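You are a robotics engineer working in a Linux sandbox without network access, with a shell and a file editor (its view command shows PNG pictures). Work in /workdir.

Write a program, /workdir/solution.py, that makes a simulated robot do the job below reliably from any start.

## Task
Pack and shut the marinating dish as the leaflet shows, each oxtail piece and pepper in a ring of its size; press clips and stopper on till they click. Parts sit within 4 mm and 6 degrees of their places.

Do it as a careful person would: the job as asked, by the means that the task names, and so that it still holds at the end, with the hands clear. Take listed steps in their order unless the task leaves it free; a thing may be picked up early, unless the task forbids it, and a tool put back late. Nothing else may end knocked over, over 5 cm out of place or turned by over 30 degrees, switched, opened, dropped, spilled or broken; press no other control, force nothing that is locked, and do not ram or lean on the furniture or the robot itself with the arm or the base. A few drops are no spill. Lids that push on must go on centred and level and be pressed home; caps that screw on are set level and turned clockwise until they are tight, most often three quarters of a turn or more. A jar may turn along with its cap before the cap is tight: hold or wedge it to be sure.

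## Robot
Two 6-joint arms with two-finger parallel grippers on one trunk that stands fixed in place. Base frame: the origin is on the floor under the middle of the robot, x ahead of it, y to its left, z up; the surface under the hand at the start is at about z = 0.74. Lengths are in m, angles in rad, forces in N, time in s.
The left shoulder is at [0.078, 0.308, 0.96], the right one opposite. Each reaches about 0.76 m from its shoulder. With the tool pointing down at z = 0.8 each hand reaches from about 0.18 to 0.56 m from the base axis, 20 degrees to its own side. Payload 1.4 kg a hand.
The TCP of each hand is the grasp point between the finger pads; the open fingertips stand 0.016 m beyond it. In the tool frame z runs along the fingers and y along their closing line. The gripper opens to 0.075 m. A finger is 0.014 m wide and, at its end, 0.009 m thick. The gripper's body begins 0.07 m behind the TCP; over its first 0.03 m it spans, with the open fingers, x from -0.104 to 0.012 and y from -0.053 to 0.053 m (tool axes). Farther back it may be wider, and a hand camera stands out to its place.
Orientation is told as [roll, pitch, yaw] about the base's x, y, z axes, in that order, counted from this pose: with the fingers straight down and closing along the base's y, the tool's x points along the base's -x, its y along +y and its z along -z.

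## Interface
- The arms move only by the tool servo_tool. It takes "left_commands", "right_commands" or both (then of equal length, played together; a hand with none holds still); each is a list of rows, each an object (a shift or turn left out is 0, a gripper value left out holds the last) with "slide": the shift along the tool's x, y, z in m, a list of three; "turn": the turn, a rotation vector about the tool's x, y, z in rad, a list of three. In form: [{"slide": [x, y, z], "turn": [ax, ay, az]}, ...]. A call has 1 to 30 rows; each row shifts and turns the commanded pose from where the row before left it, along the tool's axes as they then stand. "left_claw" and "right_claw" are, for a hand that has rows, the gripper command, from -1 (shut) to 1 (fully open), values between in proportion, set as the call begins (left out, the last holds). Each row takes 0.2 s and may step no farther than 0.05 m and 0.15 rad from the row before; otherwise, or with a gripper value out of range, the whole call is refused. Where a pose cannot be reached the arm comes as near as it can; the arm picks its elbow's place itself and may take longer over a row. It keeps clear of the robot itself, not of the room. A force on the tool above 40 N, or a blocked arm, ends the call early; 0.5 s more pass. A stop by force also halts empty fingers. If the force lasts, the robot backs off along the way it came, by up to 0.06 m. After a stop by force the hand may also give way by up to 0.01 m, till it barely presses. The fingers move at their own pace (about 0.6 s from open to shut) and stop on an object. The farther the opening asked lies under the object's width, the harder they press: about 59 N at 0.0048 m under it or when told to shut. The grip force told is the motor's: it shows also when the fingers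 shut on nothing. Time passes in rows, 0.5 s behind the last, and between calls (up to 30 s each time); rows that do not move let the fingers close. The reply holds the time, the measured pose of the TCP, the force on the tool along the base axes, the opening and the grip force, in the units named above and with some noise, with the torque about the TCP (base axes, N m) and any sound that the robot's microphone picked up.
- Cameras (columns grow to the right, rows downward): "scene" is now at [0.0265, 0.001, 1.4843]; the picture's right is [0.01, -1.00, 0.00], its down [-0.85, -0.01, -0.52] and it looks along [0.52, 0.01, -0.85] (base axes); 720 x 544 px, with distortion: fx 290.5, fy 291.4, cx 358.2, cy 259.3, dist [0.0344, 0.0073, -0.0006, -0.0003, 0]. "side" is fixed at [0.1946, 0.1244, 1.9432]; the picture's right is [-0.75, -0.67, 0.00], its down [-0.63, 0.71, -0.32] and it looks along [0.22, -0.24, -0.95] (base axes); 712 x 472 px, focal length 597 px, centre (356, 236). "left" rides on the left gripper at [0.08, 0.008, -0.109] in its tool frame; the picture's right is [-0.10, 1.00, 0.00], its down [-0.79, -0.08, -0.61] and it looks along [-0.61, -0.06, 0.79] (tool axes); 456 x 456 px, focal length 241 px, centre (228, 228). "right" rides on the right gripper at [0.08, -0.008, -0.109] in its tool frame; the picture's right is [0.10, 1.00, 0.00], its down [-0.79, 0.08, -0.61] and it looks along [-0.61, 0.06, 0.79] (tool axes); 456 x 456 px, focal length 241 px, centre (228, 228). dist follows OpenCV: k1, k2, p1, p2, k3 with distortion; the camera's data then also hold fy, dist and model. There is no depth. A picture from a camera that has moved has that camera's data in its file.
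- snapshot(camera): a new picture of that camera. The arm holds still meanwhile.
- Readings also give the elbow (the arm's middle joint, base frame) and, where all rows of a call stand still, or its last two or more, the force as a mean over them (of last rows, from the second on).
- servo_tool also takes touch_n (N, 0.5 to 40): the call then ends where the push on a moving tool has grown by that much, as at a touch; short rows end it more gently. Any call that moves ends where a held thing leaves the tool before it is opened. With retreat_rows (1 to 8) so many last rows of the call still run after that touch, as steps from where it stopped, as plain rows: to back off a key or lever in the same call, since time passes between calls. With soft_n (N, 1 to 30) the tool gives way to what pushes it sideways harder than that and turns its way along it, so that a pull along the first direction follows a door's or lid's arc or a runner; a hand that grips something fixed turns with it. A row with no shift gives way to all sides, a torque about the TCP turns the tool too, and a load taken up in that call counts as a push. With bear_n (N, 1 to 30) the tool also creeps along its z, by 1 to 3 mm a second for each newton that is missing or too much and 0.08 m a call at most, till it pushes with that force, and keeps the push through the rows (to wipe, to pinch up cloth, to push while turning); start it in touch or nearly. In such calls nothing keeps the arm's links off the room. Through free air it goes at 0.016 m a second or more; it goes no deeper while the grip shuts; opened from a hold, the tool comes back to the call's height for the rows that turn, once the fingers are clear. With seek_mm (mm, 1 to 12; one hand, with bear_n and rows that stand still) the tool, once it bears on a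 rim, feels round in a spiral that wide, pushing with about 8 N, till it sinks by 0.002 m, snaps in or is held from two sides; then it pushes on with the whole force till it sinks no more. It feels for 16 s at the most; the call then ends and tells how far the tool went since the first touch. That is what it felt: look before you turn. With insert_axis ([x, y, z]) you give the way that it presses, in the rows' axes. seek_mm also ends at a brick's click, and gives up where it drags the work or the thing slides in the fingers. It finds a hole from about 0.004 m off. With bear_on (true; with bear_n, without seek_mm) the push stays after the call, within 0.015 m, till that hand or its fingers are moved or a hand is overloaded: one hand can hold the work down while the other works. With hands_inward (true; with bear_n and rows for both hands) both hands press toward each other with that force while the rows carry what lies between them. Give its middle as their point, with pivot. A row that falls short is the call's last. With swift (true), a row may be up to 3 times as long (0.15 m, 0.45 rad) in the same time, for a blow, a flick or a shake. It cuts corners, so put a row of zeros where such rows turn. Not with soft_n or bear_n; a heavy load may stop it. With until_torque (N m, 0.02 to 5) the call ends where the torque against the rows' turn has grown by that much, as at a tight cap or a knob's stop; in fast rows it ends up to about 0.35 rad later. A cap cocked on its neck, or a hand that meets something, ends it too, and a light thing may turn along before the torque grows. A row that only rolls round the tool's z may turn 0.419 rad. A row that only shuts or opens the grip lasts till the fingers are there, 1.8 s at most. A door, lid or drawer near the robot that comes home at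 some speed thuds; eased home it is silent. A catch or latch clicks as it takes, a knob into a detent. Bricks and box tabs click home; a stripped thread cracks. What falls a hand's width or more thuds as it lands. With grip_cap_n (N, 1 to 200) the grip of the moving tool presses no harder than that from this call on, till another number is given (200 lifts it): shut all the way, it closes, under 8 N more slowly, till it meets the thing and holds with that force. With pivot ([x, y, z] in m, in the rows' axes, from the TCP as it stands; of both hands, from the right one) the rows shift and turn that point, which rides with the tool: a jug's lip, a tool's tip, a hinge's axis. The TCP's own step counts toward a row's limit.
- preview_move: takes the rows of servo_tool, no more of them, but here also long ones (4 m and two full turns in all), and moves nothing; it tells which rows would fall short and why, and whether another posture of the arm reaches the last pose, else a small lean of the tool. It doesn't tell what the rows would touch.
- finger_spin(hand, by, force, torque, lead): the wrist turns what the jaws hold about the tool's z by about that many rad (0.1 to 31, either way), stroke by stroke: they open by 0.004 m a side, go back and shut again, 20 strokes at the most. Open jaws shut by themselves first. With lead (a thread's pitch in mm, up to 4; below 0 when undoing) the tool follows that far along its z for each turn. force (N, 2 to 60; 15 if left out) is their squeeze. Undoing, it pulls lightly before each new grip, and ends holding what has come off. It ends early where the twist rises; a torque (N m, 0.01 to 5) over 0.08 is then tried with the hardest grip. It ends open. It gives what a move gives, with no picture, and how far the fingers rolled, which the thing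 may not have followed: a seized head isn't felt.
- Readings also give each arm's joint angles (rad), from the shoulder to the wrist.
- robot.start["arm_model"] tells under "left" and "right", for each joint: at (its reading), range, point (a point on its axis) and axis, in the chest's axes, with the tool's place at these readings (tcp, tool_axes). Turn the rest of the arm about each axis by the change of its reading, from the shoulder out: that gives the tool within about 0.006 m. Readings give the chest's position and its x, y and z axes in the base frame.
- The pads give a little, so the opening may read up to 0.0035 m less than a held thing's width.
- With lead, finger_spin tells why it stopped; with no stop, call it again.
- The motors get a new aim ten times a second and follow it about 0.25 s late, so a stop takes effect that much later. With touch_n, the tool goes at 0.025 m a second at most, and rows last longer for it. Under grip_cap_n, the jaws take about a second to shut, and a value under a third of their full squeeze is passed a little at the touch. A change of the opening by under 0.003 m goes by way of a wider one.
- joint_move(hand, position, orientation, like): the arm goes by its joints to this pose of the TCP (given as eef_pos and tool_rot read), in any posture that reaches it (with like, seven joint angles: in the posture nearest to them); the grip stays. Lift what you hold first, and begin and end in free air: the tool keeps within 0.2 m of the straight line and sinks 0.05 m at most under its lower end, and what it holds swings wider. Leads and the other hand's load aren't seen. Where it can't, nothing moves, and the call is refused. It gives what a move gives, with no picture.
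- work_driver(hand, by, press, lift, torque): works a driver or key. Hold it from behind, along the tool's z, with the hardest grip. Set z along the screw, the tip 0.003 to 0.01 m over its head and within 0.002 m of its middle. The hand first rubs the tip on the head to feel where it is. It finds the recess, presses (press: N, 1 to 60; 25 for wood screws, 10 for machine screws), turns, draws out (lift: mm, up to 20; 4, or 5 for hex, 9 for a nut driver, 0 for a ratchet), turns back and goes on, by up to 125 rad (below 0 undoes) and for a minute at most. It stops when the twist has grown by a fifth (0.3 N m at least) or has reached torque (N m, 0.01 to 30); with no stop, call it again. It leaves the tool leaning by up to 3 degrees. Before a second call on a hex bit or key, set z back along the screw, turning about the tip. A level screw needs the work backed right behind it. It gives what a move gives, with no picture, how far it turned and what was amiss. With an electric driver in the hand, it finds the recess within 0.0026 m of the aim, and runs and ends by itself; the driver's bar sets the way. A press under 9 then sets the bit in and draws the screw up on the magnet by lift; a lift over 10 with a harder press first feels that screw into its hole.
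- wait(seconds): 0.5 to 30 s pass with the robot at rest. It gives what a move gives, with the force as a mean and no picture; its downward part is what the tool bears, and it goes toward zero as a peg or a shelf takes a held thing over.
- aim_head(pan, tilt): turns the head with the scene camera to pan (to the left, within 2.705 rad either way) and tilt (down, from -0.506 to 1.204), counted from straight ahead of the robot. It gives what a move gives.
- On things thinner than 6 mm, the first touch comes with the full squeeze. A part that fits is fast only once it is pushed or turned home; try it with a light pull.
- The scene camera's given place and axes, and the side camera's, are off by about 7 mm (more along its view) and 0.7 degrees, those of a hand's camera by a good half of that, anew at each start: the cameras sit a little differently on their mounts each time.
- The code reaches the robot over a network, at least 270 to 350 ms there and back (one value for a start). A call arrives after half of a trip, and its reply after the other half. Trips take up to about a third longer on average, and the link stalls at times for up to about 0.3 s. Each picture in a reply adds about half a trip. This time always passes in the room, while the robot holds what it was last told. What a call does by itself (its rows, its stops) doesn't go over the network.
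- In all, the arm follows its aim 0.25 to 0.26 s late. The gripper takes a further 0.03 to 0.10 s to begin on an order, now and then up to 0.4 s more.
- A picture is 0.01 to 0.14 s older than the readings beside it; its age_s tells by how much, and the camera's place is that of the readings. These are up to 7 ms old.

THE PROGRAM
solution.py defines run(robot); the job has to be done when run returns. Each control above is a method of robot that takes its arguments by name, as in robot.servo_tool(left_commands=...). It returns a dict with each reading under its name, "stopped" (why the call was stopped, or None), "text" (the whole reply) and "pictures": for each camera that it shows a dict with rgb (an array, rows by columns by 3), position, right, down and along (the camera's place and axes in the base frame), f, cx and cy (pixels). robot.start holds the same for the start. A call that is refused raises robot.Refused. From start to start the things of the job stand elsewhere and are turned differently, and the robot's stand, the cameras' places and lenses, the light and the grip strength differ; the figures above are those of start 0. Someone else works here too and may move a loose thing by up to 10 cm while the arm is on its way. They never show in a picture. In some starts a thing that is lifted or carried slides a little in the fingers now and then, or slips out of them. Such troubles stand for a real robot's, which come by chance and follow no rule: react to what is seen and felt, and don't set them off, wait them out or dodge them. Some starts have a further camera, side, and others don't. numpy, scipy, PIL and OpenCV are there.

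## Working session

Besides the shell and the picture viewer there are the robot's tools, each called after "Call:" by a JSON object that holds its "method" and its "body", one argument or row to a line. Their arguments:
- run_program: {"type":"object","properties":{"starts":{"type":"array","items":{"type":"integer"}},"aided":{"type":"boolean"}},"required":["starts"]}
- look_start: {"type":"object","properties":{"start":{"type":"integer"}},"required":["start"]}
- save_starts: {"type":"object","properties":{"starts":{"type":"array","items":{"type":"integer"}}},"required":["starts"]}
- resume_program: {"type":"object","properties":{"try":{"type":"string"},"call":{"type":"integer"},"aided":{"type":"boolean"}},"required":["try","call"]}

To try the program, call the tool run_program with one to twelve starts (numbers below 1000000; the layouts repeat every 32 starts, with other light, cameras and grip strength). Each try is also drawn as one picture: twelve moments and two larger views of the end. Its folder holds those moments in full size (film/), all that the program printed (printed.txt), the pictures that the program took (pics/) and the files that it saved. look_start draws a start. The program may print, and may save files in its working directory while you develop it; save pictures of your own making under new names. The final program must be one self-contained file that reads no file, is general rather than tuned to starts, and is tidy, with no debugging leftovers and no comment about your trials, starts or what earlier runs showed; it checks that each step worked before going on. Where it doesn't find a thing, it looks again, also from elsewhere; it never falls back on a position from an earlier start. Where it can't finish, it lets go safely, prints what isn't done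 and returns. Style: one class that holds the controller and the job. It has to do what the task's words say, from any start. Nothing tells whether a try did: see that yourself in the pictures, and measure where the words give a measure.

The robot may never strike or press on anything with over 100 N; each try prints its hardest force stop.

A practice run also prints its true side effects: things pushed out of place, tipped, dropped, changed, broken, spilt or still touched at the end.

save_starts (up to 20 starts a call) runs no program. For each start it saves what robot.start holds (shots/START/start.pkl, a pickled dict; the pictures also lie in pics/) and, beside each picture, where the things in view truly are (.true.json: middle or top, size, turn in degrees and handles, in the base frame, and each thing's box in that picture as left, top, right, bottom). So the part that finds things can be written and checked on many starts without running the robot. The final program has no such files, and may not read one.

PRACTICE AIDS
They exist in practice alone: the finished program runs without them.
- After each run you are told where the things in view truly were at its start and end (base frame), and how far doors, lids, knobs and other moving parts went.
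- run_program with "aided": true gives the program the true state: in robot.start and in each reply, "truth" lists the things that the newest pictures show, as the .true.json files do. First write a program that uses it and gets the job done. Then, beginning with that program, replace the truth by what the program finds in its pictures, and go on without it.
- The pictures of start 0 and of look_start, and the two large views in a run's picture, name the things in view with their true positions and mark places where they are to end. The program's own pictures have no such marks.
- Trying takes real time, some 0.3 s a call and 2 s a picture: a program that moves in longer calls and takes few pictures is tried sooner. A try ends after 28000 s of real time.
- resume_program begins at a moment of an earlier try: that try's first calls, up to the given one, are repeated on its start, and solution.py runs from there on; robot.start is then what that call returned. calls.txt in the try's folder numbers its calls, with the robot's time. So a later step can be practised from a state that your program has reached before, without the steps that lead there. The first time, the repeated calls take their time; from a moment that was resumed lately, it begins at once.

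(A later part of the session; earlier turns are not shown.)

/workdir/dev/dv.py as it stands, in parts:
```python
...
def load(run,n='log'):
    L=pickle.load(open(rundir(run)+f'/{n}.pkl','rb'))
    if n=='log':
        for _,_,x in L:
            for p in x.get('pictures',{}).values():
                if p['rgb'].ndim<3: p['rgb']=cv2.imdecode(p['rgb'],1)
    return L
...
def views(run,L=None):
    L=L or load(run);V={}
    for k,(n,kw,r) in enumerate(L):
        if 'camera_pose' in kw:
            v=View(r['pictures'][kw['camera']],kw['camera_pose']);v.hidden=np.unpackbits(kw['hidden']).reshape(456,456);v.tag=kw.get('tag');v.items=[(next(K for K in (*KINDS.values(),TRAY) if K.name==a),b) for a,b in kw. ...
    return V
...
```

```bash
cd /workdir/dev; cat src/b_vision.py
```

```text
# ---------------------------------------------------------------- the parts (sizes in mm, origin under the middle)

def box(x, y, half_x, half_y, low, high):
    return np.array([(x + a * half_x, y + b * half_y, z) for a in (1, -1) for b in (1, -1) for z in (low, high)]) * MM


def lathe(*profile, x=0.0, y=0.0, stretch=1.0):
    """The corners of a round solid from (radius, height) pairs; stretch makes it longer along y."""
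    t = np.arange(28) * 2 * math.pi / 28
    return np.vstack([np.c_[x + r * np.cos(t), y + stretch * r * np.sin(t), np.full(28, z)] for r, z in profile]) * MM


def crown(radii, heights, top, inset, corners=range(12)):
    """The corners of a flat, uneven solid from the radius and height of its rim at every 30 degrees."""
    t, r, z = np.array([np.arange(12) * 30 * DEG, radii, heights])[:, list(corners)]
    return np.vstack([np.c_[r * np.cos(t), r * np.sin(t), z],
                      np.c_[(r - inset) * np.cos(t), (r - inset) * np.sin(t), np.full(len(t), top)]]) * MM


def fourfold(x, y):
    return [(a * x, b * y) for a in (1, -1) for b in (1, -1)]


@dataclass(eq=False)
class Grip:
    turns: tuple            # ways in which the hand may face, in 24ths of a turn from the part's x
    width: float
    height: float
    cost: float = 0.0
    spare: float = 8        # how much wider the jaws must be as they come down
    skew: float = 0.0       # a turn and a roll of the hand that the part follows as the jaws shut
    roll: float = 0.0
    beyond: float = 0.0     # how far past the part's middle the fingers are
    plain: "Grip" = None    # for a makeshift, the grip that it ends in

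    def tool(self, facing, tilt, shut=False):
        """The tool's pose in the frame of the part."""
        askew = np.eye(4) if shut else turn(2, self.skew) @ turn(0, self.roll)
        return turn(2, facing) @ shift(self.beyond * MM, 0, self.height * MM) @ askew @ turn(1, -tilt) @ DOWN @ shift(z=-PINCH)


def with_makeshifts(grips, skews=(), rolls=(), offsets=()):
    """These grips, and askew ones that serve to bring a part out of a tight or far place."""
    return grips + tuple(
        replace(grip, cost=grip.cost + (abs(skew) + 1.3 * abs(roll) + 2 * beyond) / 4, skew=skew * DEG, roll=roll * DEG,
                spare=8 + 0.45 * abs(skew) + 0.15 * abs(roll), beyond=beyond, plain=grip)
        for grip in grips for skew in (0, *skews) for roll in (0, *rolls) for beyond in (0, *offsets)
        if (skew or roll or beyond) and not (roll and beyond))


@dataclass(eq=False)
class Kind:
    name: str
    layers: list            # (colour, least step of that colour at an edge, convex solids that show it)
    bulk: list              # (x, y, half x, half y, low, high, corner radius) of the room it takes
    patch: tuple = None     # (colour, its height, its length, its width) as seen from above
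    grips: tuple = ()
    turns: tuple = (0, 12)  # turns that leave it as well placed, in 24ths
    swing: float = 6 * DEG  # how far its heading may be off in the head's picture
    force: float = 200.0
    holes: np.ndarray = None


ANY = tuple(range(24))
ALONG = (23, 0, 1, 11, 12, 13)
FLOOR, RIM, PLATE, LID_UNDER, LID_TOP, KNOB_TOP = 6, 60, 7, 8, 12, 34
PEPPER_RINGS, SMALL_RINGS, LARGE_RINGS = [(36, 0), (-36, 0)], [(0, 44), (0, -44)], fourfold(76, 38)
TABS = fourfold(139.5, 38)

DISH = Kind(
    "dish",
    [("glass", 0.06, [np.vstack([lathe((7, 1.5), (7, RIM), x=x, y=y) for x, y in fourfold(118, 75)])]
      + [box(x, y, 15, 13.5, 54, RIM) for x, y in fourfold(138, 38)])],
    [(a * 124, 0, 3, 82, 0, RIM, 0) for a in (1, -1)] + [(0, a * 81, 125, 3, 0, RIM, 0) for a in (1, -1)]
    + [(x, y, 14, 14, 0, RIM, 0) for x, y in TABS])
RACK = Kind(
    "rack",
    [("teal", 0.12, [box(0, 0, 117.5, 74.5, PLATE - 3, PLATE), box(0, 0, 12, 5, PLATE, 42)]
      + [lathe((radius, PLATE), (radius, PLATE + 8), x=x, y=y)
         for radius, rings in ((28, SMALL_RINGS), (34.5, LARGE_RINGS)) for x, y in rings])],
    [(0, 0, 117.5, 74.5, 0, PLATE + 8, 0), (0, 0, 12, 5, 0, 42, 0)], ("teal", PLATE, 237, 152),
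    with_makeshifts((Grip((0, 12), 10, 31), Grip((6, 18), 24, 31, 0.3)), (-30, -15, 15, 30)),
    holes=np.array([(x + r * math.cos(k * 60 * DEG), y + r * math.sin(k * 60 * DEG), PLATE - 0.2)
                    for x, y in SMALL_RINGS + LARGE_RINGS for k, r in enumerate([13] * 6 + [0])]
                   + [(x, y, PLATE - 0.2) for x, y in PEPPER_RINGS]) * MM)
RING_WALLS = ("shade", 0.12, [lathe((radius, PLATE), (radius - 0.6, PLATE + 6.5), x=x, y=y) for radius, rings
                              in ((17.3, PEPPER_RINGS), (27.4, SMALL_RINGS), (33.7, LARGE_RINGS)) for x, y in rings])
LID = Kind(
    "lid",
    [("teal", 0.10, [lathe((20, LID_TOP), (20, KNOB_TOP))]
      + [box(x + a * 11, y, 1.5, 11.5, LID_TOP, LID_TOP + 3) for x, y in TABS for a in (1, -1)]),
     ("teal", 0.04, [box(a * 117.5, 0, 2, 68, 1, LID_UNDER) for a in (1, -1)]
      + [box(0, a * 74.5, 111, 2, 1, LID_UNDER) for a in (1, -1)]),
     ("glass", 0.03, [box(0, 0, 125, 82, LID_UNDER, LID_TOP)]
      + [box(x, y, 15, 14, LID_UNDER, LID_TOP) for x, y in fourfold(138, 38)])],
    [(0, 0, 125, 82, 0, LID_TOP, 0), (0, 0, 20, 20, 0, KNOB_TOP, 20)] + [(x, y, 14, 14, 0, 15, 0) for x, y in TABS],
    ("teal", 23, 52, 40), (Grip(ANY, 40, 24),))
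TRAY = Kind(
    "tray", [("glass", 0.08, [np.vstack([lathe((4, 0), (15, 12), (15, 14), x=x, y=y) for x, y in fourfold(104, 61)])])],
    [(a * 115, 0, 4, 76, 0, 17, 0) for a in (1, -1)] + [(0, a * 72, 119, 4, 0, 17, 0) for a in (1, -1)],
    ("white", 10, 238, 152))
PEPPER = Kind(
    "pepper", [("orange", 0.15, [lathe((8, 0), (12.5, 9), (15, 21), (12, 27), (6, 29))])],
    [(0, 0, 15.5, 15.5, 0, 32, 15.5)], ("orange", 16, 33, 28), (Grip(ANY, 31, 19),), ANY, 0.0, 20)
SMALL = Kind(
    "small oxtail",
    [("curry", 0.1, [crown((17.6, 18.6, 19.2, 14.5, 13.8, 15.2, 20.3, 19.1, 22.9, 18.4, 18.6, 20.3),
                           (29, 29.5, 33.5, 31.5, 28, 29.5, 29.5, 35, 31.5, 28.5, 32.5, 34.5), 35.4, 4.7)])],
    [(0, 0, 21.5, 19.5, 0, 35, 18)], ("curry", 32, 38, 34),
    (Grip(ANY, 43, 25),), ANY, 15 * DEG, 25)
LARGE = Kind(
    "large oxtail",
    [("curry", 0.1, [crown((24.3, 25.1, 20.5, 21.8, 23.7, 24.4, 26.9, 26.5, 16.2, 17.2, 23.6, 25.0),
                           (32, 28.5, 29.5, 30, 32.5, 31, 31.5, 32, 33, 34, 32.5, 33.5), 33.3, 1.9, half)
                     for half in (range(9), (8, 9, 10, 11, 0, 2))])],
    [(0, 0, 28, 23.5, 0, 35, 23)], ("curry", 32, 52, 41),
    (Grip(ALONG, 48, 25), Grip(ANY, 55, 25, 0.7)), ANY, 15 * DEG, 25)
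CLIP = Kind(
    "clip", [("blue", 0.2, [box(0, 0, 18.2, 7.1, 16.3, 22.8)] + [box(a * 16.8, 0, 1.4, 7.1, 0.8, 22.8) for a in (1, -1)])],
    [(0, 0, 18.5, 8, 0, 23, 0)], ("blue", 16, 41, 21),
    with_makeshifts((Grip((6, 18), 37, 17), Grip((0, 12), 16, 17, 0.5)), (-28, -14, 14, 28), (-12, 12), (7,)),
    swing=24 * DEG)
STOPPER = Kind(
    "stopper", [("red", 0.15, [lathe((11, 12.5), (11, 25)), lathe((5.5, 0), (5.5, 12.5))])],
    [(0, 0, 11, 11, 0, 25, 11)], ("red", 18, 26, 21), (Grip(ANY, 22, 21),), ANY, 0.0)
FLAT = (DISH, RACK, LID, TRAY)
OXTAIL = (SMALL, LARGE)
FOOD = (PEPPER,) + OXTAIL
CLICKING = (CLIP, STOPPER)

# The leaflet's steps in order: the part, the part that takes it, its seats on that, and how deep it sinks into them.
STEPS = [(RACK, DISH, [shift(z=FLOOR * MM)], (RIM - FLOOR) * MM)]
STEPS += [(kind, RACK, [shift(x * MM, y * MM, PLATE * MM) for x, y in rings], (RIM - FLOOR - PLATE) * MM)
          for kind, rings in zip(FOOD, (PEPPER_RINGS, SMALL_RINGS, LARGE_RINGS))]
STEPS += [(LID, DISH, [shift(z=(RIM - LID_UNDER) * MM)], LID_UNDER * MM),
          (CLIP, LID, [upright(x * MM, y * MM, -6 * MM, 90 * DEG) for x, y in TABS], 16 * MM),
          (STOPPER, LID, [shift(z=21.5 * MM)], 12.5 * MM)]
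COUNT = {DISH: 1, TRAY: 1, **{kind: len(seats) for kind, _, seats, _ in STEPS}}


# ---------------------------------------------------------------- pictures

CELL = 0.002
NEAREST = 0.03
CHART = np.dstack(np.meshgrid(np.arange(0.1, 1.0, CELL), np.arange(-0.9, 0.9, CELL), 0.0))


class View:
    """A picture without distortion, the pose of its camera, and the pixels that the hand hides."""

    def __init__(self, picture, camera):
        self.camera, self.focal = camera, picture["f"]
        self.rgb = picture["rgb"]
        self.centre = np.array([picture["cx"], picture["cy"]]) - 0.5
        if "dist" in picture:
            lens = np.array([[self.focal, 0, self.centre[0]], [0, picture["fy"], self.centre[1]], [0, 0, 1]])
            ideal = lens.copy()
            ideal[1, 1] = self.focal
            self.rgb = cv2.undistort(self.rgb, lens, np.asarray(picture["dist"]), None, ideal)
        self.smooth = cv2.GaussianBlur(self.rgb.astype(np.float32), (0, 0), 0.6) + 6
        self.hues = np.moveaxis(3 * self.smooth / self.smooth.sum(-1, keepdims=True), -1, 0)
        self.hidden = np.ones(self.rgb.shape[:2], np.uint8)
        self.hidden[3:-3, 3:-3] = 0
        self.maps = {}

    def local(self, points):
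        return (points - self.camera[:3, 3]) @ self.camera[:3, :3]

    def pixels(self, points):
        local = self.local(points)
        return local[..., :2] / np.maximum(local[..., 2:], 0.005) * self.focal + self.centre

    def on_level(self, pixels, height):
        pixels = np.asarray(pixels, float)
        rays = np.dstack([(np.atleast_2d(pixels)[None] - self.centre) / self.focal, [[1.0] * len(np.atleast_2d(pixels))]])
        rays = rays[0] @ self.camera[:3, :3].T
        points = self.camera[:3, 3] + rays * (height - self.camera[2, 3]) / np.minimum(rays[:, 2:], -0.02)
        return points.reshape(pixels.shape[:-1] + (3,))

    def hide(self, points):
        """Mark the pixels that the hull of these points covers."""
        hull = cv2.convexHull(np.clip(self.pixels(points), -4000, 4000).astype(np.int32))
        cv2.fillConvexPoly(self.hidden, hull, 1)
        cv2.polylines(self.hidden, [hull], True, 1, 3)

    def shows(self, pixels):
        col, row = (np.clip(np.rint(pixels[..., k]), 0, self.hidden.shape[1 - k] - 1).astype(int) for k in (0, 1))
        return self.hidden[row, col] == 0

    def colour(self, name):
        """How much of that colour each pixel has, whatever its brightness."""
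        if name not in self.maps:
            r, g, b = self.hues
            self.maps[name] = {"teal": (g + b) / 2 - r, "glass": np.minimum(b - r, 0.1), "blue": np.maximum(b - g, 0),
                               "red": r - 2 * g + b, "orange": np.maximum(r - 1.5 * g, 0), "curry": g - b,
                               "shade": -np.log(self.smooth[..., 1])}[name]
        return self.maps[name]

    def chart(self, name, height):
        """From above, the cells of CHART at that height which have that colour and no other."""
        r, g, b = self.hues
        wood = np.median(self.smooth[(r - b > 0.45) & (g > b)], 0)
        grey = np.minimum(0.55 - np.abs(r - b) / (3 * (wood[0] - wood[2]) / wood.sum()), 0.25 - np.abs(r - g))
        tests = {"teal": (g - r - 0.3, b - r - 0.25, 0.2 + g - b), "blue": (b - g - 0.24,),
                 "red": (r - 2 * g + b - 0.65, 0.22 + b - g), "orange": (r - 1.5 * g - 0.28, g - b - 0.22),
                 "curry": (g - b - 0.46, r - g - 0.2, 0.45 + 1.5 * g - r), "grey": (grey,),
                 "white": (grey, self.smooth[..., 2] / wood[2] - 1.5), "wood": (-grey, 0.62 + b - g, g - b - 0.1, 0.75 + g - r, r - g)}
        pixels = self.pixels(CHART + (0, 0, height))
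        return ((sample(np.minimum.reduce(tests[name]), pixels) > 0) & self.shows(pixels)).astype(np.uint8)

    def holes(self):
        """The middles of the small spots that are not teal and have teal all round."""
        if "holes" not in self.maps:
            teal = self.smooth[..., 1:].mean(-1) - self.smooth[..., 0]
            around = cv2.morphologyEx(teal, cv2.MORPH_CLOSE, cv2.getStructuringElement(cv2.MORPH_ELLIPSE, (19, 19)))
            depth = (around - teal) / np.maximum(around, 15) * (around > 15)
            _, labels, stats, _ = cv2.connectedComponentsWithStats((depth > 0.38).astype(np.uint8))
            spots = []
            for label, (x, y, w, h, area) in enumerate(stats):
                if label and 4 <= area <= 260 and max(w, h) <= 20 and area >= 0.5 * w * h and min(x, y) > 0:
                    window = np.s_[y - 1:y + h + 1, x - 1:x + w + 1]
                    near = cv2.dilate((labels[window] == label).astype(np.uint8), np.ones((3, 3)))
                    m = cv2.moments(np.clip((depth[window] - 0.15) / 0.45, 0, 1) * near)
                    if depth[window].max() > 0.6:
                        spots.append((x - 1 + m["m10"] / m["m00"], y - 1 + m["m01"] / m["m00"]))
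            self.maps["holes"] = np.array(spots).reshape(-1, 2)
        return self.maps["holes"]


def sample(image, pixels):
    flat = pixels.reshape(-1, pixels.shape[-2], 2).astype(np.float32)
    return cv2.remap(image, flat, None, cv2.INTER_LINEAR, borderMode=cv2.BORDER_REPLICATE).reshape(pixels.shape[:-1])


def patches(kind, view, foot):
    """Where patches lie that could be this part, standing at that height: (how unlike, size, pose), best first."""
    colour, height, length, width = kind.patch
    cells = view.chart(colour, foot + height * MM)
    disc = cv2.getStructuringElement(cv2.MORPH_ELLIPSE, (9, 9) if colour in ("teal", "white") else (3, 3))
    cells = cv2.morphologyEx(cells, cv2.MORPH_CLOSE, np.ones((3, 3)))
    cv2.drawContours(cells, cv2.findContours(cells, cv2.RETR_EXTERNAL, cv2.CHAIN_APPROX_SIMPLE)[0], -1, 1, cv2.FILLED)
    found = []
    for contour in cv2.findContours(cv2.morphologyEx(cells, cv2.MORPH_OPEN, disc), cv2.RETR_EXTERNAL, cv2.CHAIN_APPROX_SIMPLE)[0]:
        m = cv2.moments(cv2.convexHull(contour))
        if m["m00"] > 4:
            spread, axes = np.linalg.eigh(np.array([[m["mu20"], m["mu11"]], [m["mu11"], m["mu02"]]]) / m["m00"])
            sides = np.sqrt(spread[::-1]) * (3.5 if length > 100 else 4) * CELL + CELL
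            unlike = np.linalg.norm(np.log(sides / (length * MM, width * MM)))
            x, y = CHART[0, 0, :2] + np.array([m["m10"], m["m01"]]) / m["m00"] * CELL
            found.append((unlike, math.sqrt(sides.prod()), upright(x, y, foot, math.atan2(axes[1, 1], axes[0, 1]))))
    return sorted(found, key=lambda entry: entry[0])


def leaflet_feet(view):
    """The middles of the lower edges of the leaflets: long edges with the table before them and paper behind."""
    grey = view.chart("grey", TABLE).astype(np.float32)

    def band(near, far):
        return cv2.blur(np.roll(grey, -round((near + far) / 2 / CELL), 1), (round((far - near) / CELL), round(0.42 / CELL)))

    score = np.minimum(band(0.002, 0.014) - band(-0.014, -0.002), 1.4 * band(0.18, 0.24)) * (CHART[..., 0] > 0.45)
    feet = []
    while score.max() > 0.55:
        foot = CHART[np.unravel_index(score.argmax(), score.shape)] + (0, 0, TABLE)
        score[np.abs(CHART[..., 1] - foot[1]) < 0.4] = 0
        feet.append(foot)
    return feet


def outline(solids, pose, view, spacing=2.5):
    """Points on the outline of these solids: in the part's frame, as pixels, and the way out of the outline."""
    found, hulls = [], []
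    for solid in solids:
        depth = view.local(apply(pose, solid))[:, 2]
        if depth.max() <= NEAREST:
            continue
        if depth.min() <= NEAREST:          # cut off what lies behind the camera
            a, b = (k.ravel() for k in np.meshgrid(np.flatnonzero(depth > NEAREST), np.flatnonzero(depth <= NEAREST)))
            cut = solid[a] + (solid[b] - solid[a]) * ((depth[a] - NEAREST) / (depth[a] - depth[b]))[:, None]
            solid = np.vstack([solid[depth > NEAREST], cut])
            depth = view.local(apply(pose, solid))[:, 2]
        corners = view.pixels(apply(pose, solid))
        a = cv2.convexHull(corners.astype(np.float32), returnPoints=False)[:, 0]
        b = np.roll(a, -1)
        along = corners[b] - corners[a]
        length = np.linalg.norm(along, axis=1) + 1e-9
        normal = np.c_[along[:, 1], -along[:, 0]] / length[:, None]
        ends = np.r_[0, np.cumsum(length)]
        at = np.arange(spacing / 2, ends[-1], spacing)
        edge = np.searchsorted(ends, at) - 1
        t = ((at - ends[edge]) / length[edge])[:, None]
        w = t * depth[a[edge], None] / (t * depth[a[edge], None] + (1 - t) * depth[b[edge], None])
        found.append(np.c_[solid[a[edge]] * (1 - w) + solid[b[edge]] * w, corners[a[edge]] + along[edge] * t,
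                           normal[edge], np.full(len(at), len(hulls))])
        hulls.append((normal, (corners[a] * normal).sum(1)))
    found = np.vstack(found + [np.zeros((0, 8))])
    found = found[(np.abs(found[:, 3:5] - view.centre) < 1.5 * view.centre).all(1)]
    for index, (normal, offset) in enumerate(hulls):
        outside = ((found[:, 3:5] + 1.5 * found[:, 5:7]) @ normal.T - offset).max(1) > 0
        found = found[outside | (found[:, 7] == index)]
    return found[:, :3], found[:, 3:5], found[:, 5:7]


def edges(image, pixels, normals, reach):
    """Along each normal, where the colour falls off most steeply, and by how much."""
    t = np.arange(-reach - 1, reach + 1.01, 0.5)
    profile = sample(image, pixels[:, None] + normals[:, None] * t[:, None])
    fall, t, rows = profile[:, :-4] - profile[:, 4:], t[2:-2], np.arange(len(pixels))
    peak = (fall[:, 1:-1] >= fall[:, :-2]) & (fall[:, 1:-1] > fall[:, 2:])
    best = 1 + (peak * fall[:, 1:-1] * np.exp(-0.5 * (t[1:-1] / reach) ** 2)).argmax(1)
    before, top, after = fall[rows, best - 1], fall[rows, best], fall[rows, best + 1]
    fine = np.clip(0.5 * (before - after) / np.minimum(before - 2 * top + after, -1e-6), -1, 1)
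    return t[best] + 0.5 * fine, top * peak[rows, best - 1]


def search(kind, view, guess, span, yaws, pitch):
    """The shift (up to span, in steps of pitch) and turn of the guess whose outline the picture bears out best."""
    ticks = np.arange(-round(span / pitch), round(span / pitch) + 1) * pitch
    shifts = np.array([(x, y, 0.0) for x in ticks for y in ticks])
    blur = max(1.0, 0.5 * pitch * view.focal / np.linalg.norm(guess[:3, 3] - view.camera[:3, 3]))
    total, seen = np.zeros((2, len(yaws), len(shifts)))
    for colour, least, solids in kind.layers:
        image = cv2.GaussianBlur(view.colour(colour), (0, 0), 0.7 * blur)
        for k, yaw in enumerate(yaws):
            pose = guess @ turn(2, yaw)
            points, pixels, normals = outline(solids, pose, view)
            every = len(points) // 110 + 1
            points, normals = apply(pose, points[::every]), normals[::every] * 1.3 * blur
            for first in range(0, len(shifts) if len(points) > 1 else 0, 4000):
                part = np.s_[first:first + 4000]
                pixels = view.pixels(points + shifts[part, None])
                length = np.minimum(np.linalg.norm(np.gradient(pixels, axis=1), axis=-1), 4 * every) * view.shows(pixels)
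                fall = sample(image, pixels - normals) - sample(image, pixels + normals)
                total[k, part] += (np.tanh(fall / (2.5 * least)) * length).sum(1)
                seen[k, part] += length.sum(1)
    if kind.holes is not None and len(view.holes()):
        spots = np.ones(view.hidden.shape, np.uint8)
        spots[tuple(np.rint(view.holes()).astype(int).T[::-1])] = 0
        spots = np.exp(-0.5 * (cv2.distanceTransform(spots, cv2.DIST_L2, 3) / blur) ** 2)
        for k, yaw in enumerate(yaws):
            total[k] += 10 * sample(spots, view.pixels(apply(guess @ turn(2, yaw), kind.holes) + shifts[:, None])).sum(1)
    score = total / (0.6 * seen + 0.4 * seen.max() + 1)
    k, best = np.unravel_index(score.argmax(), score.shape)
    return shift(*shifts[best]) @ guess @ turn(2, yaws[k])


@dataclass
class Sight:
    pose: np.ndarray
    weight: np.ndarray      # what the picture alone tells of the pose: the inverse of its covariance
    support: float          # the share of the outline in view that has an edge on it
    seen: float             # the share of the outline that is in view
    holes: int
    contrast: float         # how well the colour falls off across the outline, from -1 to 1


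def fit(kind, view, guess, spread, reaches=(8, 5, 3, 2), start=None):
    """Fit the pose to the picture; spread is how far the guess may be off, along and about its axes."""
    prior = np.zeros((7, 7))
    prior[:6, :6] = np.diag(np.asarray(spread) ** -2.0) if np.ndim(spread) == 1 else np.linalg.inv(spread)
    prior[6, 6] = 0.5 ** -2                 # the seventh unknown: how many pixels blur adds to every outline
    pose, fat = guess if start is None else start, 0.0
    for reach in reaches:
        marks, in_view, in_all, contrast = [np.zeros((0, 8))], 0, 1, 0.0
        for colour, least, solids in kind.layers:
            points, pixels, normals = outline(solids, pose, view)
            shown = view.shows(pixels) & view.shows(pixels + 2 * normals) & view.shows(pixels - 2 * normals)
            in_view, in_all = in_view + shown.sum(), in_all + len(shown)
            if shown.any():
                points, pixels, normals = points[shown], pixels[shown], normals[shown]
                offset, fall = edges(view.colour(colour), pixels, normals, reach)
                inside, outside = sample(view.colour(colour), np.array([pixels - 1.5 * normals, pixels + 1.5 * normals]))
                contrast += np.tanh((inside - outside) / (2.5 * least)).sum()
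                pixels = pixels + normals * offset[:, None]
                marks.append(np.c_[points, pixels, normals, np.ones(len(points))][(fall > least) & view.shows(pixels)])
        if kind.holes is not None and reach <= 5 and len(view.holes()):
            gaps = np.linalg.norm(view.holes()[:, None] - view.pixels(apply(pose, kind.holes)), axis=2)
            close = gaps.min(1) < min(reach, 3.5)
            for axis in np.eye(2) * 4:
                marks.append(np.c_[kind.holes[gaps.argmin(1)], view.holes(), np.tile([*axis, 0], (len(gaps), 1))][close])
        points, pixels, normals, is_edge = np.split(np.vstack(marks), [3, 5, 7], axis=1)
        for _ in range(4):
            local = view.local(apply(pose, points))
            miss = ((view.pixels(apply(pose, points)) - pixels) * normals).sum(1) + fat * is_edge[:, 0]
            pull = np.c_[normals, -(normals * local[:, :2]).sum(1) / local[:, 2]] * view.focal / local[:, 2:]
            pull = pull @ view.camera[:3, :3].T @ pose[:3, :3]
            slope = np.c_[pull, np.cross(points, pull), is_edge]
            trust = 0.5 / (1 + (miss / np.linalg.norm(normals, axis=1) / (0.35 * reach)) ** 2)
            weight = slope.T @ (slope * trust[:, None])
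            change = -np.linalg.solve(weight + prior, slope.T @ (trust * miss) + prior @ np.r_[between(guess, pose), fat])
            pose, fat = pose @ step(change), fat + change[6]
    weight = weight[:6, :6] - np.outer(weight[:6, 6], weight[6, :6]) / (weight[6, 6] + prior[6, 6])
    good = np.abs(miss) < 0.75 * reach * np.linalg.norm(normals, axis=1)
    on_edge = is_edge[:, 0] > 0
    return Sight(pose, weight, (good & on_edge).sum() / max(in_view, 12), in_view / in_all, (good & ~on_edge).sum() // 2,
                 contrast / max(in_view, 12))


def fingertips(pictures):
    """The pixels of the two open fingertips, from pictures with different backgrounds."""
    stack = np.stack([cv2.GaussianBlur(rgb[150:270].astype(np.float32), (0, 0), 0.7) for rgb in pictures])
    vivid = cv2.resize(np.median(2 * stack.max(-1) - stack.min(-1), 0), None, fx=4, fy=4, interpolation=cv2.INTER_CUBIC)
    tips = []
    for left in (100, 234):
        half = vivid[:, 4 * left:4 * (left + 122)]
        dark, bright = np.percentile(half[320:], 15), np.median(half[80:240])
        labels = cv2.connectedComponents((half < 0.55 * dark + 0.45 * bright).astype(np.uint8))[1]
        rows, cols = np.nonzero(labels == 1 + np.bincount(labels[400:].ravel(), minlength=2)[1:].argmax())
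        if not len(rows):
            return None
        tips.append((left + (cols[rows < rows.min() + 14].mean() - 1.5) / 4, 150 + (rows.min() - 2) / 4))
    return np.array(tips)
```

```bash
cd /workdir/dev; cat b5.py; cat src/a_geom.py | sed -n 1,169p
```

```text
from dv import *
import sol,os
G=vars(sol);exec(open('wrap.py').read(),G);load_state=G['load_state']
def state(run,k):
    d=rundir(run);n=max(int(f[:-4]) for f in os.listdir(d+'/states') if int(f[:-4])<k)
    s=object.__new__(DishPacker);load_state(s,open(f'{d}/states/{n}.pkl','rb').read());return s
def looks(s,mode):
    dish,rack=s.one(DISH),s.one(RACK);parts=[]
    if 'r' in mode: parts+=[(rack,[RING_WALLS])]
    if 'g' in mode: parts+=[(dish,DISH.layers)]
    if 'f' in mode: parts+=[(f,[(c,l*float(mode[-3:]),S) for c,l,S in f.kind.layers]) for f in s.all(*FOOD)]
    layers={}
    for part,shown in parts:
        place=np.linalg.solve(dish.pose,part.pose)
        for c,l,S in shown: layers.setdefault((c,l if c!='glass' else .05),[]).extend(apply(place,x) for x in S)
    return replace(DISH,layers=[(*k,v) for k,v in layers.items()])
if __name__=='__main__':
  for run in sys.argv[1:]:
    L=load(run);V=views(run,L)
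    for k,v in V.items():
        names=[a.name for a,_ in v.items]
        if 'lid' in names and 'dish' in names:
            s=state(run,k);lid=dict((a.name,b) for a,b in v.items)['lid'];dish=s.one(DISH)
            if apart(lid,dish.pose)>.04: continue
            T={kindof(t):tpose(t) for t in v.truth if kindof(t) in (LID,DISH)}
            if len(T)<2: continue
            def rel(D,P):
                if abs(wrap(heading(D)-heading(dish.pose)))>2: D=D@turn(2,math.pi)
                return apply(np.linalg.inv(D),P[:3,3])/MM
            tl=next(t for t in v.truth if kindof(t) is LID);TL=T[LID].copy();TL[2,3]=tl['centre'][2]-.017
            out=f'{run[-7:]} {k} z{rel(T[DISH],TL)[2]:.0f}'
            for mode in ('f0.3','f0.2','f.12','fg0.2'):
                s.guise=lambda t,m=mode:looks(s,m);un=DishPacker.unobstructed
                s.unobstructed=(lambda view,t:view) if 'f' in mode else (lambda view,t:un(s,view,t))
                for a in s.arms.values(): a.holds=None
                F=[];f0=sol.fit
                def ff(*a,**kw): F.append(f0(*a,**kw));return F[-1]
                sol.fit=ff;p=s.locate(v,dish);sol.fit=f0
                e=rel(F[-1].pose,lid)-rel(T[DISH],TL)
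                out+=f" |{mode}{'!' if p is None else ' '}s{F[-1].support:.2f} "+' '.join('%4.1f'%x for x in e)
            print(out)
    del L,V
"""Pack the marinating dish with rack, peppers and oxtail, then shut it with lid, clips and stopper."""
import copy
import math
from dataclasses import dataclass, field, replace

import cv2
import numpy as np
from scipy.optimize import least_squares, linear_sum_assignment
from scipy.spatial.transform import Rotation

MM = 0.001
DEG = math.pi / 180
TABLE = 0.74
SIDE = {"right": 1, "left": -1}
OTHER = {"right": "left", "left": "right"}


# ---------------------------------------------------------------- poses (4 x 4 matrices)

def shift(x=0.0, y=0.0, z=0.0):
    pose = np.eye(4)
    pose[:3, 3] = x, y, z
    return pose


def turn(axis, angle):
    """Turn about axis 0, 1 or 2; an array of angles gives an array of poses."""
    angle = np.asarray(angle, float)
    pose = np.tile(np.eye(4), angle.shape + (1, 1))
    i, j = (axis + 1) % 3, (axis + 2) % 3
    pose[..., i, i] = pose[..., j, j] = np.cos(angle)
    pose[..., j, i] = np.sin(angle)
    pose[..., i, j] = -np.sin(angle)
    return pose


def upright(x, y, z, yaw=0.0):
    return shift(x, y, z) @ turn(2, yaw)


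def step(twist):
    """The pose that a shift (first three numbers) and a rotation vector (last three) lead to."""
    pose = shift(*twist[:3])
    pose[:3, :3] = cv2.Rodrigues(np.array(twist[3:6], float))[0]
    return pose


def between(a, b):
    """The step from pose a to pose b, in the axes of a."""
    pose = np.linalg.solve(a, b)
    return np.r_[pose[:3, 3], Rotation.from_matrix(pose[:3, :3]).as_rotvec()]


def apply(pose, points):
    return np.asarray(points) @ pose[:3, :3].T + pose[:3, 3]


def spread_over(poses, points):
    return points @ poses[:, :3, :3].transpose(0, 2, 1) + poses[:, None, :3, 3]


def heading(pose):
    return math.atan2(pose[1, 0] - pose[0, 1], pose[0, 0] + pose[1, 1])


def lean(pose):
    return math.acos(min(1.0, max(-1.0, pose[2, 2])))


def apart(a, b):
    return math.hypot(a[0, 3] - b[0, 3], a[1, 3] - b[1, 3])


def wrap(angle, period=2 * math.pi):
    return (angle + period / 2) % period - period / 2


DOWN = np.diag([-1.0, 1.0, -1.0, 1.0])


# ---------------------------------------------------------------- the arms

SHOULDER = {"right": np.array([0.06, -0.3, 0.96]), "left": np.array([0.06, 0.3, 0.96])}
UPPER_ARM, FOREARM, CRANK, WRIST = 0.264, math.hypot(0.06, 0.245), math.atan2(0.06, 0.245), 0.074
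FLANGE = np.array([0.044, 0.0, 0.1663])
LOWEST = np.array([-2.4, -1.536, CRANK, -1.536, -1.536, -2.059])
HIGHEST = np.array([2.4, 2.059, 3.054, 1.536, 1.536, 2.059])
STIFFNESS = np.array([80.0, 80.0, 80.0, 10.0, 10.0, 10.0])      # N m a radian


def forward(hand, q):
    return (upright(*SHOULDER[hand], q[0]) @ shift(0.02) @ turn(1, q[1]) @ shift(z=UPPER_ARM) @ turn(1, q[2])
            @ shift(-0.06, 0, 0.245) @ turn(1, q[3]) @ shift(z=WRIST) @ turn(0, q[4]) @ turn(2, q[5]) @ shift(*FLANGE))


def inverse(hand, pose):
    """Joint angles for one tool pose or an array of them; a pose too far away gives a straight elbow."""
    axes = pose[..., :3, :3]
    wrist = pose[..., :3, 3] - axes @ FLANGE - SHOULDER[hand]
    swing = np.arctan2(wrist[..., 1], wrist[..., 0])
    m = turn(2, -swing)[..., :3, :3] @ axes
    pitch = np.arctan2(m[..., 0, 2], m[..., 2, 2]) % (2 * math.pi)
    out = np.hypot(wrist[..., 0], wrist[..., 1]) - 0.02 - WRIST * np.sin(pitch)
    up = wrist[..., 2] - WRIST * np.cos(pitch)
    bend = np.arccos(np.clip((out ** 2 + up ** 2 - UPPER_ARM ** 2 - FOREARM ** 2) / (2 * UPPER_ARM * FOREARM), -1, 1))
    raised = np.arctan2(out, up) - np.arctan2(FOREARM * np.sin(bend), UPPER_ARM + FOREARM * np.cos(bend))
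    return np.stack([swing, raised, bend + CRANK, pitch - raised - bend - CRANK,
                     np.arcsin(np.clip(-m[..., 1, 2], -1, 1)), np.arctan2(m[..., 1, 0], m[..., 1, 1])], -1)


def give(hand, q):
    """By how much the joints' aims must lead for each newton that the tool is to push along x, y and z."""
    slopes = np.array([(forward(hand, q + 1e-5 * axis) - forward(hand, q))[:3, 3] / 1e-5 for axis in np.eye(6)])
    return slopes / STIFFNESS[:, None]


def gripper_outline():
    """Points on the edges of the shut gripper, and for each the way in which it moves as the jaws open."""
    def line(a, b, spacing):
        return np.linspace(a, b, int(np.linalg.norm(np.subtract(a, b)) / spacing) + 2)

    steps = [(16, -7, 7, 9.5, 4.5), (4.5, -34, 7, 10, 4.5), (-13, -54, 8, 18, 5), (-32.5, -104, 12, 20, 8)]
    finger = np.vstack([np.vstack([line((fin, y, z), (back, y, z), spacing) for y in (0, thick)]
                                  + [[(x, thick / 2, z) for x in (fin, back)]]
                                  + [[(x, y, z - 9) for x in (fin, back) for y in (0, thick)]])
                        for z, fin, back, thick, spacing in steps])
    body = [line((x, -53, z), (x, 53, z), 18) for x in (-104, 12) for z in (-62, -100)]
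    body += [line((-104, y, -62), (12, y, -62), 18) for y in (-53, 53)]
    body += [line((12, y, -102), (66, y, -102), 14) for y in (-14, 14)]
    body += [line((x, -22, z), (x, 22, z), 15) for x, z in ((62, -104), (82, -92), (100, -108), (98, -132))]
    body = np.vstack(body)
    points = np.vstack([finger, finger * (1, -1, 1), body]) * MM
    return points, np.outer(np.repeat([0.5, -0.5, 0.0], [len(finger), len(finger), len(body)]), (0, 1, 0))


GRIPPER, GRIPPER_OPENS = gripper_outline()
FINGER = np.array([(x, y, z) for z, fin, back, thick in ((16, -7, 7, 9), (-24, -37, 9, 14), (-54, -104, 12, 17))
                   for x in (fin, back) for y in (0, thick)]) * MM     # as the camera sees it, level by level
WIDEST = 0.075
PINCH = 0.010       # how far beyond the TCP the pads hold a part


@dataclass
class Block:
    """An obstacle: a box about the origin of its pose, with rounded upright edges."""
    pose: np.ndarray
    half: np.ndarray
    corner: float = 0.0

    def distance(self, points):
        over = np.abs((points - self.pose[:3, 3]) @ self.pose[:3, :3]) - self.half
        x, y, z = over[..., 0] + self.corner, over[..., 1] + self.corner, over[..., 2]
        flat = np.hypot(np.maximum(x, 0), np.maximum(y, 0)) + np.minimum(np.maximum(x, y), 0) - self.corner
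        return np.hypot(np.maximum(flat, 0), np.maximum(z, 0)) + np.minimum(np.maximum(flat, z), 0)


def clearance(points, blocks, enough):
    """For each row of points, the least distance to the table and to the blocks, as far as it is under enough."""
    cloud = points.reshape(-1, 3)
    x, y, z = np.ascontiguousarray(cloud.T)
    least = np.minimum(z - TABLE, enough)
    low, high = np.array([x.min(), y.min(), z.min()]), np.array([x.max(), y.max(), z.max()])
    for block in blocks:
        middle, reach = block.pose[:3, 3], np.abs(block.pose[:3, :3]) @ block.half + enough
        if (low < middle + reach).all() and (high > middle - reach).all():
            near = np.flatnonzero(z < middle[2] + reach[2])
            near = near[(np.abs(x[near] - middle[0]) < reach[0]) & (np.abs(y[near] - middle[1]) < reach[1])]
            least[near] = np.minimum(least[near], block.distance(cloud[near]))
    return least.reshape(points.shape[:-1]).min(-1)
```

```bash
cd /workdir/dev; cat p12.py; cat ../runs/027_start19/notes.txt | cut -c1-220 | head -40; cat build.py; cat dv.py | head -40
```

```text
def probe(s):
    h='right';arm=s.arms[h]
    for q in ([0.487,1.26,0.449,1.003,-0.215,-0.572],[0.414,1.25,0.512,1.252,-0.124,1.927]):
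        s.survey();G=s.true_tool(h,np.array(q),0,arm.errors);s.travel(h,G,.038)
        print('end',f1(inverse(h,s.reading(h))*1000),'lag',f1(s.lag(h)*1000),s.state[h+'_contact_force'])
        for i in range(5):
            v=s.look(h);m=v.colour('red')>.9;m[285:]=0;px=np.argwhere(m).mean(0)[::-1]
            print('  ',f1(v.joints*1000),f1(px),f1(v.on_level(px,.76)/MM))
            if i==2: s.call('wait',seconds=1)
            if i==3: s.drive(h,[],3)
            if i>=2: print('   then',f1(inverse(h,s.reading(h))*1000),s.state[h+'_contact_force'])
Dev.probe=probe
3 10s survey 17 rack[-2.8 -8.2 0.0 -0.1] lid[0.7 -16.7 0.0 0.4] dish[-1.1 -12.1 0.0 0.9] pepp[1.4 -9.7 0.0 -78.1] pepp[-0.4 -10.1 0.0 45.3] larg[-5.2 -10.5 0.0 -8.2] larg[-1.1 -6.3 0.0 170.2] larg[-5.0 -9.7 0.0 -10.3] la
13 33s survey 17 dish[-1.1 -12.1 0.0 0.9] rack[-2.8 -8.2 0.0 -0.1] lid[0.7 -16.7 0.0 0.4] pepp[1.4 -9.7 0.0 -78.1] pepp[-0.4 -10.1 0.0 45.3] larg[-4.3 -8.2 0.0 -6.0] larg[-1.1 -6.3 0.0 170.2] larg[-5.2 -10.5 0.0 -8.2] la
21 47s END
# build.py [final | extra.py ...] [RUN:call]
import glob,sys,base64,pickle
src=''.join(open(f).read() for f in sorted(glob.glob('/workdir/dev/src/[a-e]_*.py')))
open('/workdir/dev/sol.py','w').write(src)
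A=sys.argv[1:]
if A==['final']: open('/workdir/solution.py','w').write(src)
elif A:
    out=src+'\n\n'+open('/workdir/dev/wrap.py').read()+open('/workdir/dev/pdev.py').read()
    for a in A:
        if ':' in a:
            run,k=a.split(':');d=glob.glob('/workdir/runs/'+run+'*')[0];L=pickle.load(open(d+'/log.pkl','rb'))
            st={}
            for x in L[:int(k)+1]: st.update({n:v for n,v in x[2].items() if n.startswith(('left_','right_','time_s'))})
            out+=f"\nRESUME=({k},{base64.b64encode(open(f'{d}/states/{k}.pkl','rb').read())!r},{st!r})\n"
        elif a not in('pdev.py','dev'): out+='\n'+open('/workdir/dev/'+a).read()
    open('/workdir/solution.py','w').write(out)
from sol import *
import pickle,glob,json,time,sys
np.set_printoptions(precision=3,suppress=True,linewidth=170)
KINDS={'clip':CLIP,'dish':DISH,'rack':RACK,'lid':LID,'pepper':PEPPER,'small':SMALL,'large':LARGE,'stopper':STOPPER}
def kindof(t): return next((v for k,v in KINDS.items() if k in t['name']),None)
def tpose(t): return upright(*t['centre'][:2],t['foot_top_z'][0],t['yaw']*DEG)
def rundir(run): return (glob.glob(f'/workdir/runs/{run}') or sorted(glob.glob(f'/workdir/runs/{run}*')))[0]
def load(run,n='log'):
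    L=pickle.load(open(rundir(run)+f'/{n}.pkl','rb'))
    if n=='log':
        for _,_,x in L:
            for p in x.get('pictures',{}).values():
                if p['rgb'].ndim<3: p['rgb']=cv2.imdecode(p['rgb'],1)
    return L
def save(im,n='m'): cv2.imwrite(f'/workdir/dev/img/{n}.png',np.ascontiguousarray(im[...,::-1]))
def T4(c): T=shift(*c[0]);T[:3,:3]=c[1];return T
def mmdeg(x): return np.r_[x[:3]/MM,x[3:6]/DEG].round(1)
def draw(view,items,sc=2,crop=None,label=''):
    im=cv2.resize(view.rgb,None,fx=sc,fy=sc,interpolation=cv2.INTER_CUBIC)
    h=cv2.resize(view.hidden,None,fx=sc,fy=sc,interpolation=cv2.INTER_NEAREST)>0
    im[h]=(im[h]*0.7+np.array([0,0,50])).astype(np.uint8)
    for n,(kind,pose) in enumerate(items):
        for _,_,S in kind.layers:
            for p in outline(S,pose,view,3/sc*1.5)[1]:
                if abs(p).max()<2000: cv2.circle(im,tuple(((p+.5)*sc-.5).round().astype(int).tolist()),0 if sc<3 else 1,[(0,255,0),(255,255,0),(255,0,255)][n%3],-1)
    if crop is not None:
        c,r=crop;c=np.clip(np.array(c),r,np.array(view.rgb.shape[1::-1])-r).astype(int);im=im[(c[1]-r)*sc:(c[1]+r)*sc,(c[0]-r)*sc:(c[0]+r)*sc].copy()
    cv2.putText(im,str(label),(2,12),0,0.42,(0,0,0),3);cv2.putText(im,str(label),(2,12),0,0.42,(255,255,0));return im
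def grid(ims,n):
    h=max(i.shape[0] for i in ims);w=max(i.shape[1] for i in ims);M=np.zeros((h*((len(ims)+n-1)//n),w*n,3),np.uint8)
    for k,i in enumerate(ims): M[k//n*h:k//n*h+i.shape[0],k%n*w:k%n*w+i.shape[1]]=i
    return M
def views(run,L=None):
    L=L or load(run);V={}
    for k,(n,kw,r) in enumerate(L):
        if 'camera_pose' in kw:
            v=View(r['pictures'][kw['camera']],kw['camera_pose']);v.hidden=np.unpackbits(kw['hidden']).reshape(456,456);v.tag=kw.get('tag');v.items=[(next(K for K in (*KINDS.values(),TRAY) if K.name==a),b) for a,b in kw.get('items',[])];v.truth=r.get('truth');v.tool=kw['tool'];v.k=k;v.hand=kw['camera'];V[k]=v
    return V
def shape_fit(model,g,sig,obs,sched=(6,4,3,2,2),psig=(.01,.01,1e-4,1e-4,1e-4,.1)):
    # obs: list of [pose, views]; model(g)->layers
```

```bash
cd /workdir/dev; cat ../runs/027_start19/printed.txt | cut -c1-200 | head -30; cat > t1.py <<'EOF'
from dv import *
L=load('027');V=views('027',L)
def motion(a,b):
    a,b=(cv2.cvtColor(x[:230],cv2.COLOR_RGB2GRAY) for x in (a,b))
    flow=cv2.calcOpticalFlowFarneback(a,b,None,0.5,4,21,3,5,1.2,0)
    return np.percentile(np.linalg.norm(flow,axis=-1),[50,75,90])
def lk(a,b):
    a,b=(cv2.cvtColor(x[:200],cv2.COLOR_RGB2GRAY) for x in (a,b))
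    c=cv2.goodFeaturesToTrack(a,40,0.05,8)
    return np.percentile(np.linalg.norm(cv2.calcOpticalFlowPyrLK(a,b,c,None)[0]-c,axis=-1),[25,50,75])
ks=sorted(V)
for a,b in zip(ks,ks[1:]): print(a,b,L[b][2]['time_s'],L[b][2]['pictures']['right']['age_s'],motion(V[a].rgb,V[b].rgb),lk(V[a].rgb,V[b].rgb))
for k,(n,kw,r) in enumerate(L):
    if n=='servo_tool': print(k,r['time_s'],{a:len(b) for a,b in kw.items() if 'comm' in a},r['right_joint angles'] if 'right_joint angles' in r else '',r['text'][:0])
EOF
python t1.py
```

```text
end [479.1 1249.2 429.8 1003.5 -214.8 -573.4] lag [5.9 10.8 19.2 -0.5 -0.2 1.4] [-6.5, -3.2, 0.2]
   [483.3 1285.5 344.5 1036.8 -211.4 -572.2] [259.0 167.9] [586.5 46.2 760.0]
   [483.7 1295.9 350.8 1049.4 -211.4 -571.9] [270.2 161.1] [564.4 26.1 760.0]
   [483.6 1294.9 353.7 1048.4 -211.4 -572.0] [274.8 139.9] [555.3 4.3 760.0]
   then [481.3 1263.5 409.7 1015.3 -214.5 -573.2] [-6.2, -2.7, -0.1]
   [483.4 1298.9 337.8 1051.7 -211.3 -572.3] [279.9 141.2] [554.8 10.0 760.0]
   then [481.2 1262.1 412.8 1012.8 -215.0 -573.1] [-4.2, -3.1, 0.4]
   [483.5 1302.0 331.5 1054.5 -211.3 -572.4] [282.4 139.9] [552.9 9.4 760.0]
   then [481.2 1262.1 412.8 1012.8 -215.0 -573.1] [-4.2, -3.1, 0.4]
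end [407.0 1274.5 473.8 1278.6 -128.0 1920.6] lag [5.0 -24.5 38.2 -26.6 4.0 6.4] [-4.8, -2.6, 0.0]
   [408.6 1258.9 502.0 1260.1 -129.0 1922.1] [236.7 179.8] [562.5 -15.1 760.0]
   [408.7 1259.1 501.5 1260.1 -128.9 1922.3] [236.5 179.7] [562.4 -15.0 760.0]
   [408.7 1258.8 501.8 1260.0 -128.9 1922.3] [236.4 179.8] [562.4 -15.1 760.0]
   then [407.2 1275.1 467.9 1278.4 -128.1 1921.6] [-4.7, -1.5, -0.3]
   [408.8 1259.7 499.1 1261.0 -128.8 1922.3] [236.8 179.9] [563.0 -15.1 760.0]
   then [406.9 1281.8 454.0 1286.3 -129.4 1921.2] [-4.3, -1.9, -1.5]
   [408.6 1259.2 499.6 1260.1 -128.6 1922.1] [235.8 179.7] [562.4 -15.1 760.0]
   then [406.9 1281.8 454.0 1286.3 -129.4 1921.2] [-4.3, -1.9, -1.5]Traceback (most recent call last):
  File "/workdir/dev/t1.py", line 12, in <module>
    for a,b in zip(ks,ks[1:]): print(a,b,L[b][2]['time_s'],L[b][2]['pictures']['right']['age_s'],motion(V[a].rgb,V[b].rgb),lk(V[a].rgb,V[b].rgb))
                                         ~~~~~~~^^^^^^^^^^
KeyError: 'time_s'
```

```bash
cd /workdir/dev; cat > t1.py <<'EOF'
from dv import *
L=load('027');V=views('027',L)
def lk(a,b):
    a,b=(cv2.cvtColor(x[:200],cv2.COLOR_RGB2GRAY) for x in (a,b))
    c=cv2.goodFeaturesToTrack(a,40,0.05,8)
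    return np.percentile(np.linalg.norm(cv2.calcOpticalFlowPyrLK(a,b,c,None)[0]-c,axis=-1),[25,50,75])
ks=sorted(V)
for a,b in zip(ks,ks[1:]): print(a,b,L[b][2]['pictures']['right']['age_s'],lk(V[a].rgb,V[b].rgb))
for k,(n,kw,r) in enumerate(L):
    if n in('servo_tool','wait'): print(k,r['time_s'],{a:len(b) for a,b in kw.items() if 'comm' in a},r.get('right_joint angles'),r.get('right_elbow'),r.get('right_eef_pos'))
    if n=='snapshot' and kw['camera']=='right': print(k,list(r.keys()),r['pictures']['right']['position'],r['text'][:200])
print(L[4][2]['text'])
EOF
python t1.py
```

```text
5 6 0.034 [2.23  3.587 4.235]
6 7 0.031 [30.002 33.474 36.288]
7 9 0.044 [26.12  29.988 35.628]
9 11 0.023 [0.134 0.216 0.289]
11 15 0.037 [117.745 170.834 234.766]
15 16 0.034 [0.097 0.173 0.211]
16 17 0.018 [0.079 0.139 0.157]
17 19 0.044 [0.232 0.412 0.562]
19 21 0.027 [0.247 0.487 0.551]
1 4.4 {'right_commands': 18} [-1.656, 0.278, 0.0, 1.597, 1.251, 1.573, 0.0] [0.0503, -0.3921, 1.2136] [0.0339, -0.6027, 0.957]
2 9.5 {'left_commands': 21} [-1.656, 0.278, 0.0, 1.597, 1.251, 1.573, 0.0] [0.0503, -0.3921, 1.2136] [0.0339, -0.6026, 0.957]
4 20.5 {'right_commands': 30} [0.48, 1.25, 0.0, 0.428, 1.005, 1.356, -0.574] [0.2963, -0.1749, 1.0436] [0.5819, -0.0152, 0.8437]
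5 ['stopped', 'text', 'taken', 'truth', 'pictures'] [ 0.528 -0.122  0.905] taken
6 ['stopped', 'text', 'taken', 'truth', 'pictures'] [ 0.525 -0.123  0.899] taken
7 ['stopped', 'text', 'taken', 'truth', 'pictures'] [ 0.525 -0.124  0.899] taken
8 24.0 {} [0.482, 1.262, 0.0, 0.414, 1.012, 1.356, -0.572] [0.3013, -0.1732, 1.041] [0.5809, -0.0143, 0.8411]
9 ['stopped', 'text', 'taken', 'truth', 'pictures'] [ 0.526 -0.123  0.901] taken
10 26.0 {'right_commands': 3} [0.482, 1.262, 0.0, 0.412, 1.012, 1.356, -0.572] [0.3013, -0.1732, 1.041] [0.581, -0.0142, 0.8411]
11 ['stopped', 'text', 'taken', 'truth', 'pictures'] [ 0.526 -0.123  0.901] taken
12 33.4 {'right_commands': 30} [-1.653, 0.284, 0.0, 1.58, 1.26, 1.573, 0.0] [0.0518, -0.3941, 1.2146] [0.0345, -0.6052, 0.9592]
14 41.7 {'right_commands': 28} [0.407, 1.279, 0.0, 0.466, 1.285, 1.442, 1.922] [0.3121, -0.1924, 1.0379] [0.5551, -0.0188, 0.8225]
15 ['stopped', 'text', 'taken', 'truth', 'pictures'] [0.536 0.043 0.945] taken
16 ['stopped', 'text', 'taken', 'truth', 'pictures'] [0.536 0.043 0.945] taken
17 ['stopped', 'text', 'taken', 'truth', 'pictures'] [0.536 0.043 0.945] taken
18 45.2 {} [0.407, 1.279, 0.0, 0.459, 1.285, 1.442, 1.922] [0.3121, -0.1924, 1.0379] [0.5562, -0.0182, 0.8239]
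19 ['stopped', 'text', 'taken', 'truth', 'pictures'] [0.536 0.043 0.945] taken
20 47.2 {'right_commands': 3} [0.407, 1.279, 0.0, 0.459, 1.285, 1.442, 1.922] [0.3121, -0.1924, 1.0379] [0.5564, -0.0181, 0.8241]
21 ['stopped', 'text', 'taken', 'truth', 'pictures'] [0.536 0.043 0.945] taken
time_s: 20.5
left_eef_pos: [0.035, 0.6035, 0.9613]
left_tool_rot: [0.002, -0.023, 1.656]
left_contact_force: [-1.4, 0.7, 1.2]
left_torque: [0.0, 0.0, 0.03]
left_finger_gap: 0.0749
left_finger_force: 0.1
left_joint angles: [-1.653, 0.272, 0.0, 1.585, 1.26, 1.573, 0.003]
left_elbow: [0.0546, 0.3904, 1.2136]
right_eef_pos: [0.5819, -0.0152, 0.8437]
right_tool_rot: [-0.091, -0.496, 1.126]
right_contact_force: [-6.5, -3.2, 0.2]
right_torque: [0.04, -0.11, -0.02]
right_finger_gap: 0.0383
right_finger_force: 0.1
right_joint angles: [0.48, 1.25, 0.0, 0.428, 1.005, 1.356, -0.574]
right_elbow: [0.2963, -0.1749, 1.0436]
right joints allow a turn about the tool's z of: [0.0, -1.396]
chest position: [-0.0, -0.0, 0.9599]
chest axes: [[1.0, 0.0, 0.0], [0.0, 1.0, 0.0], [0.0, 0.0, 1.0]]
head pan, tilt: [-0.175, 1.1]
```

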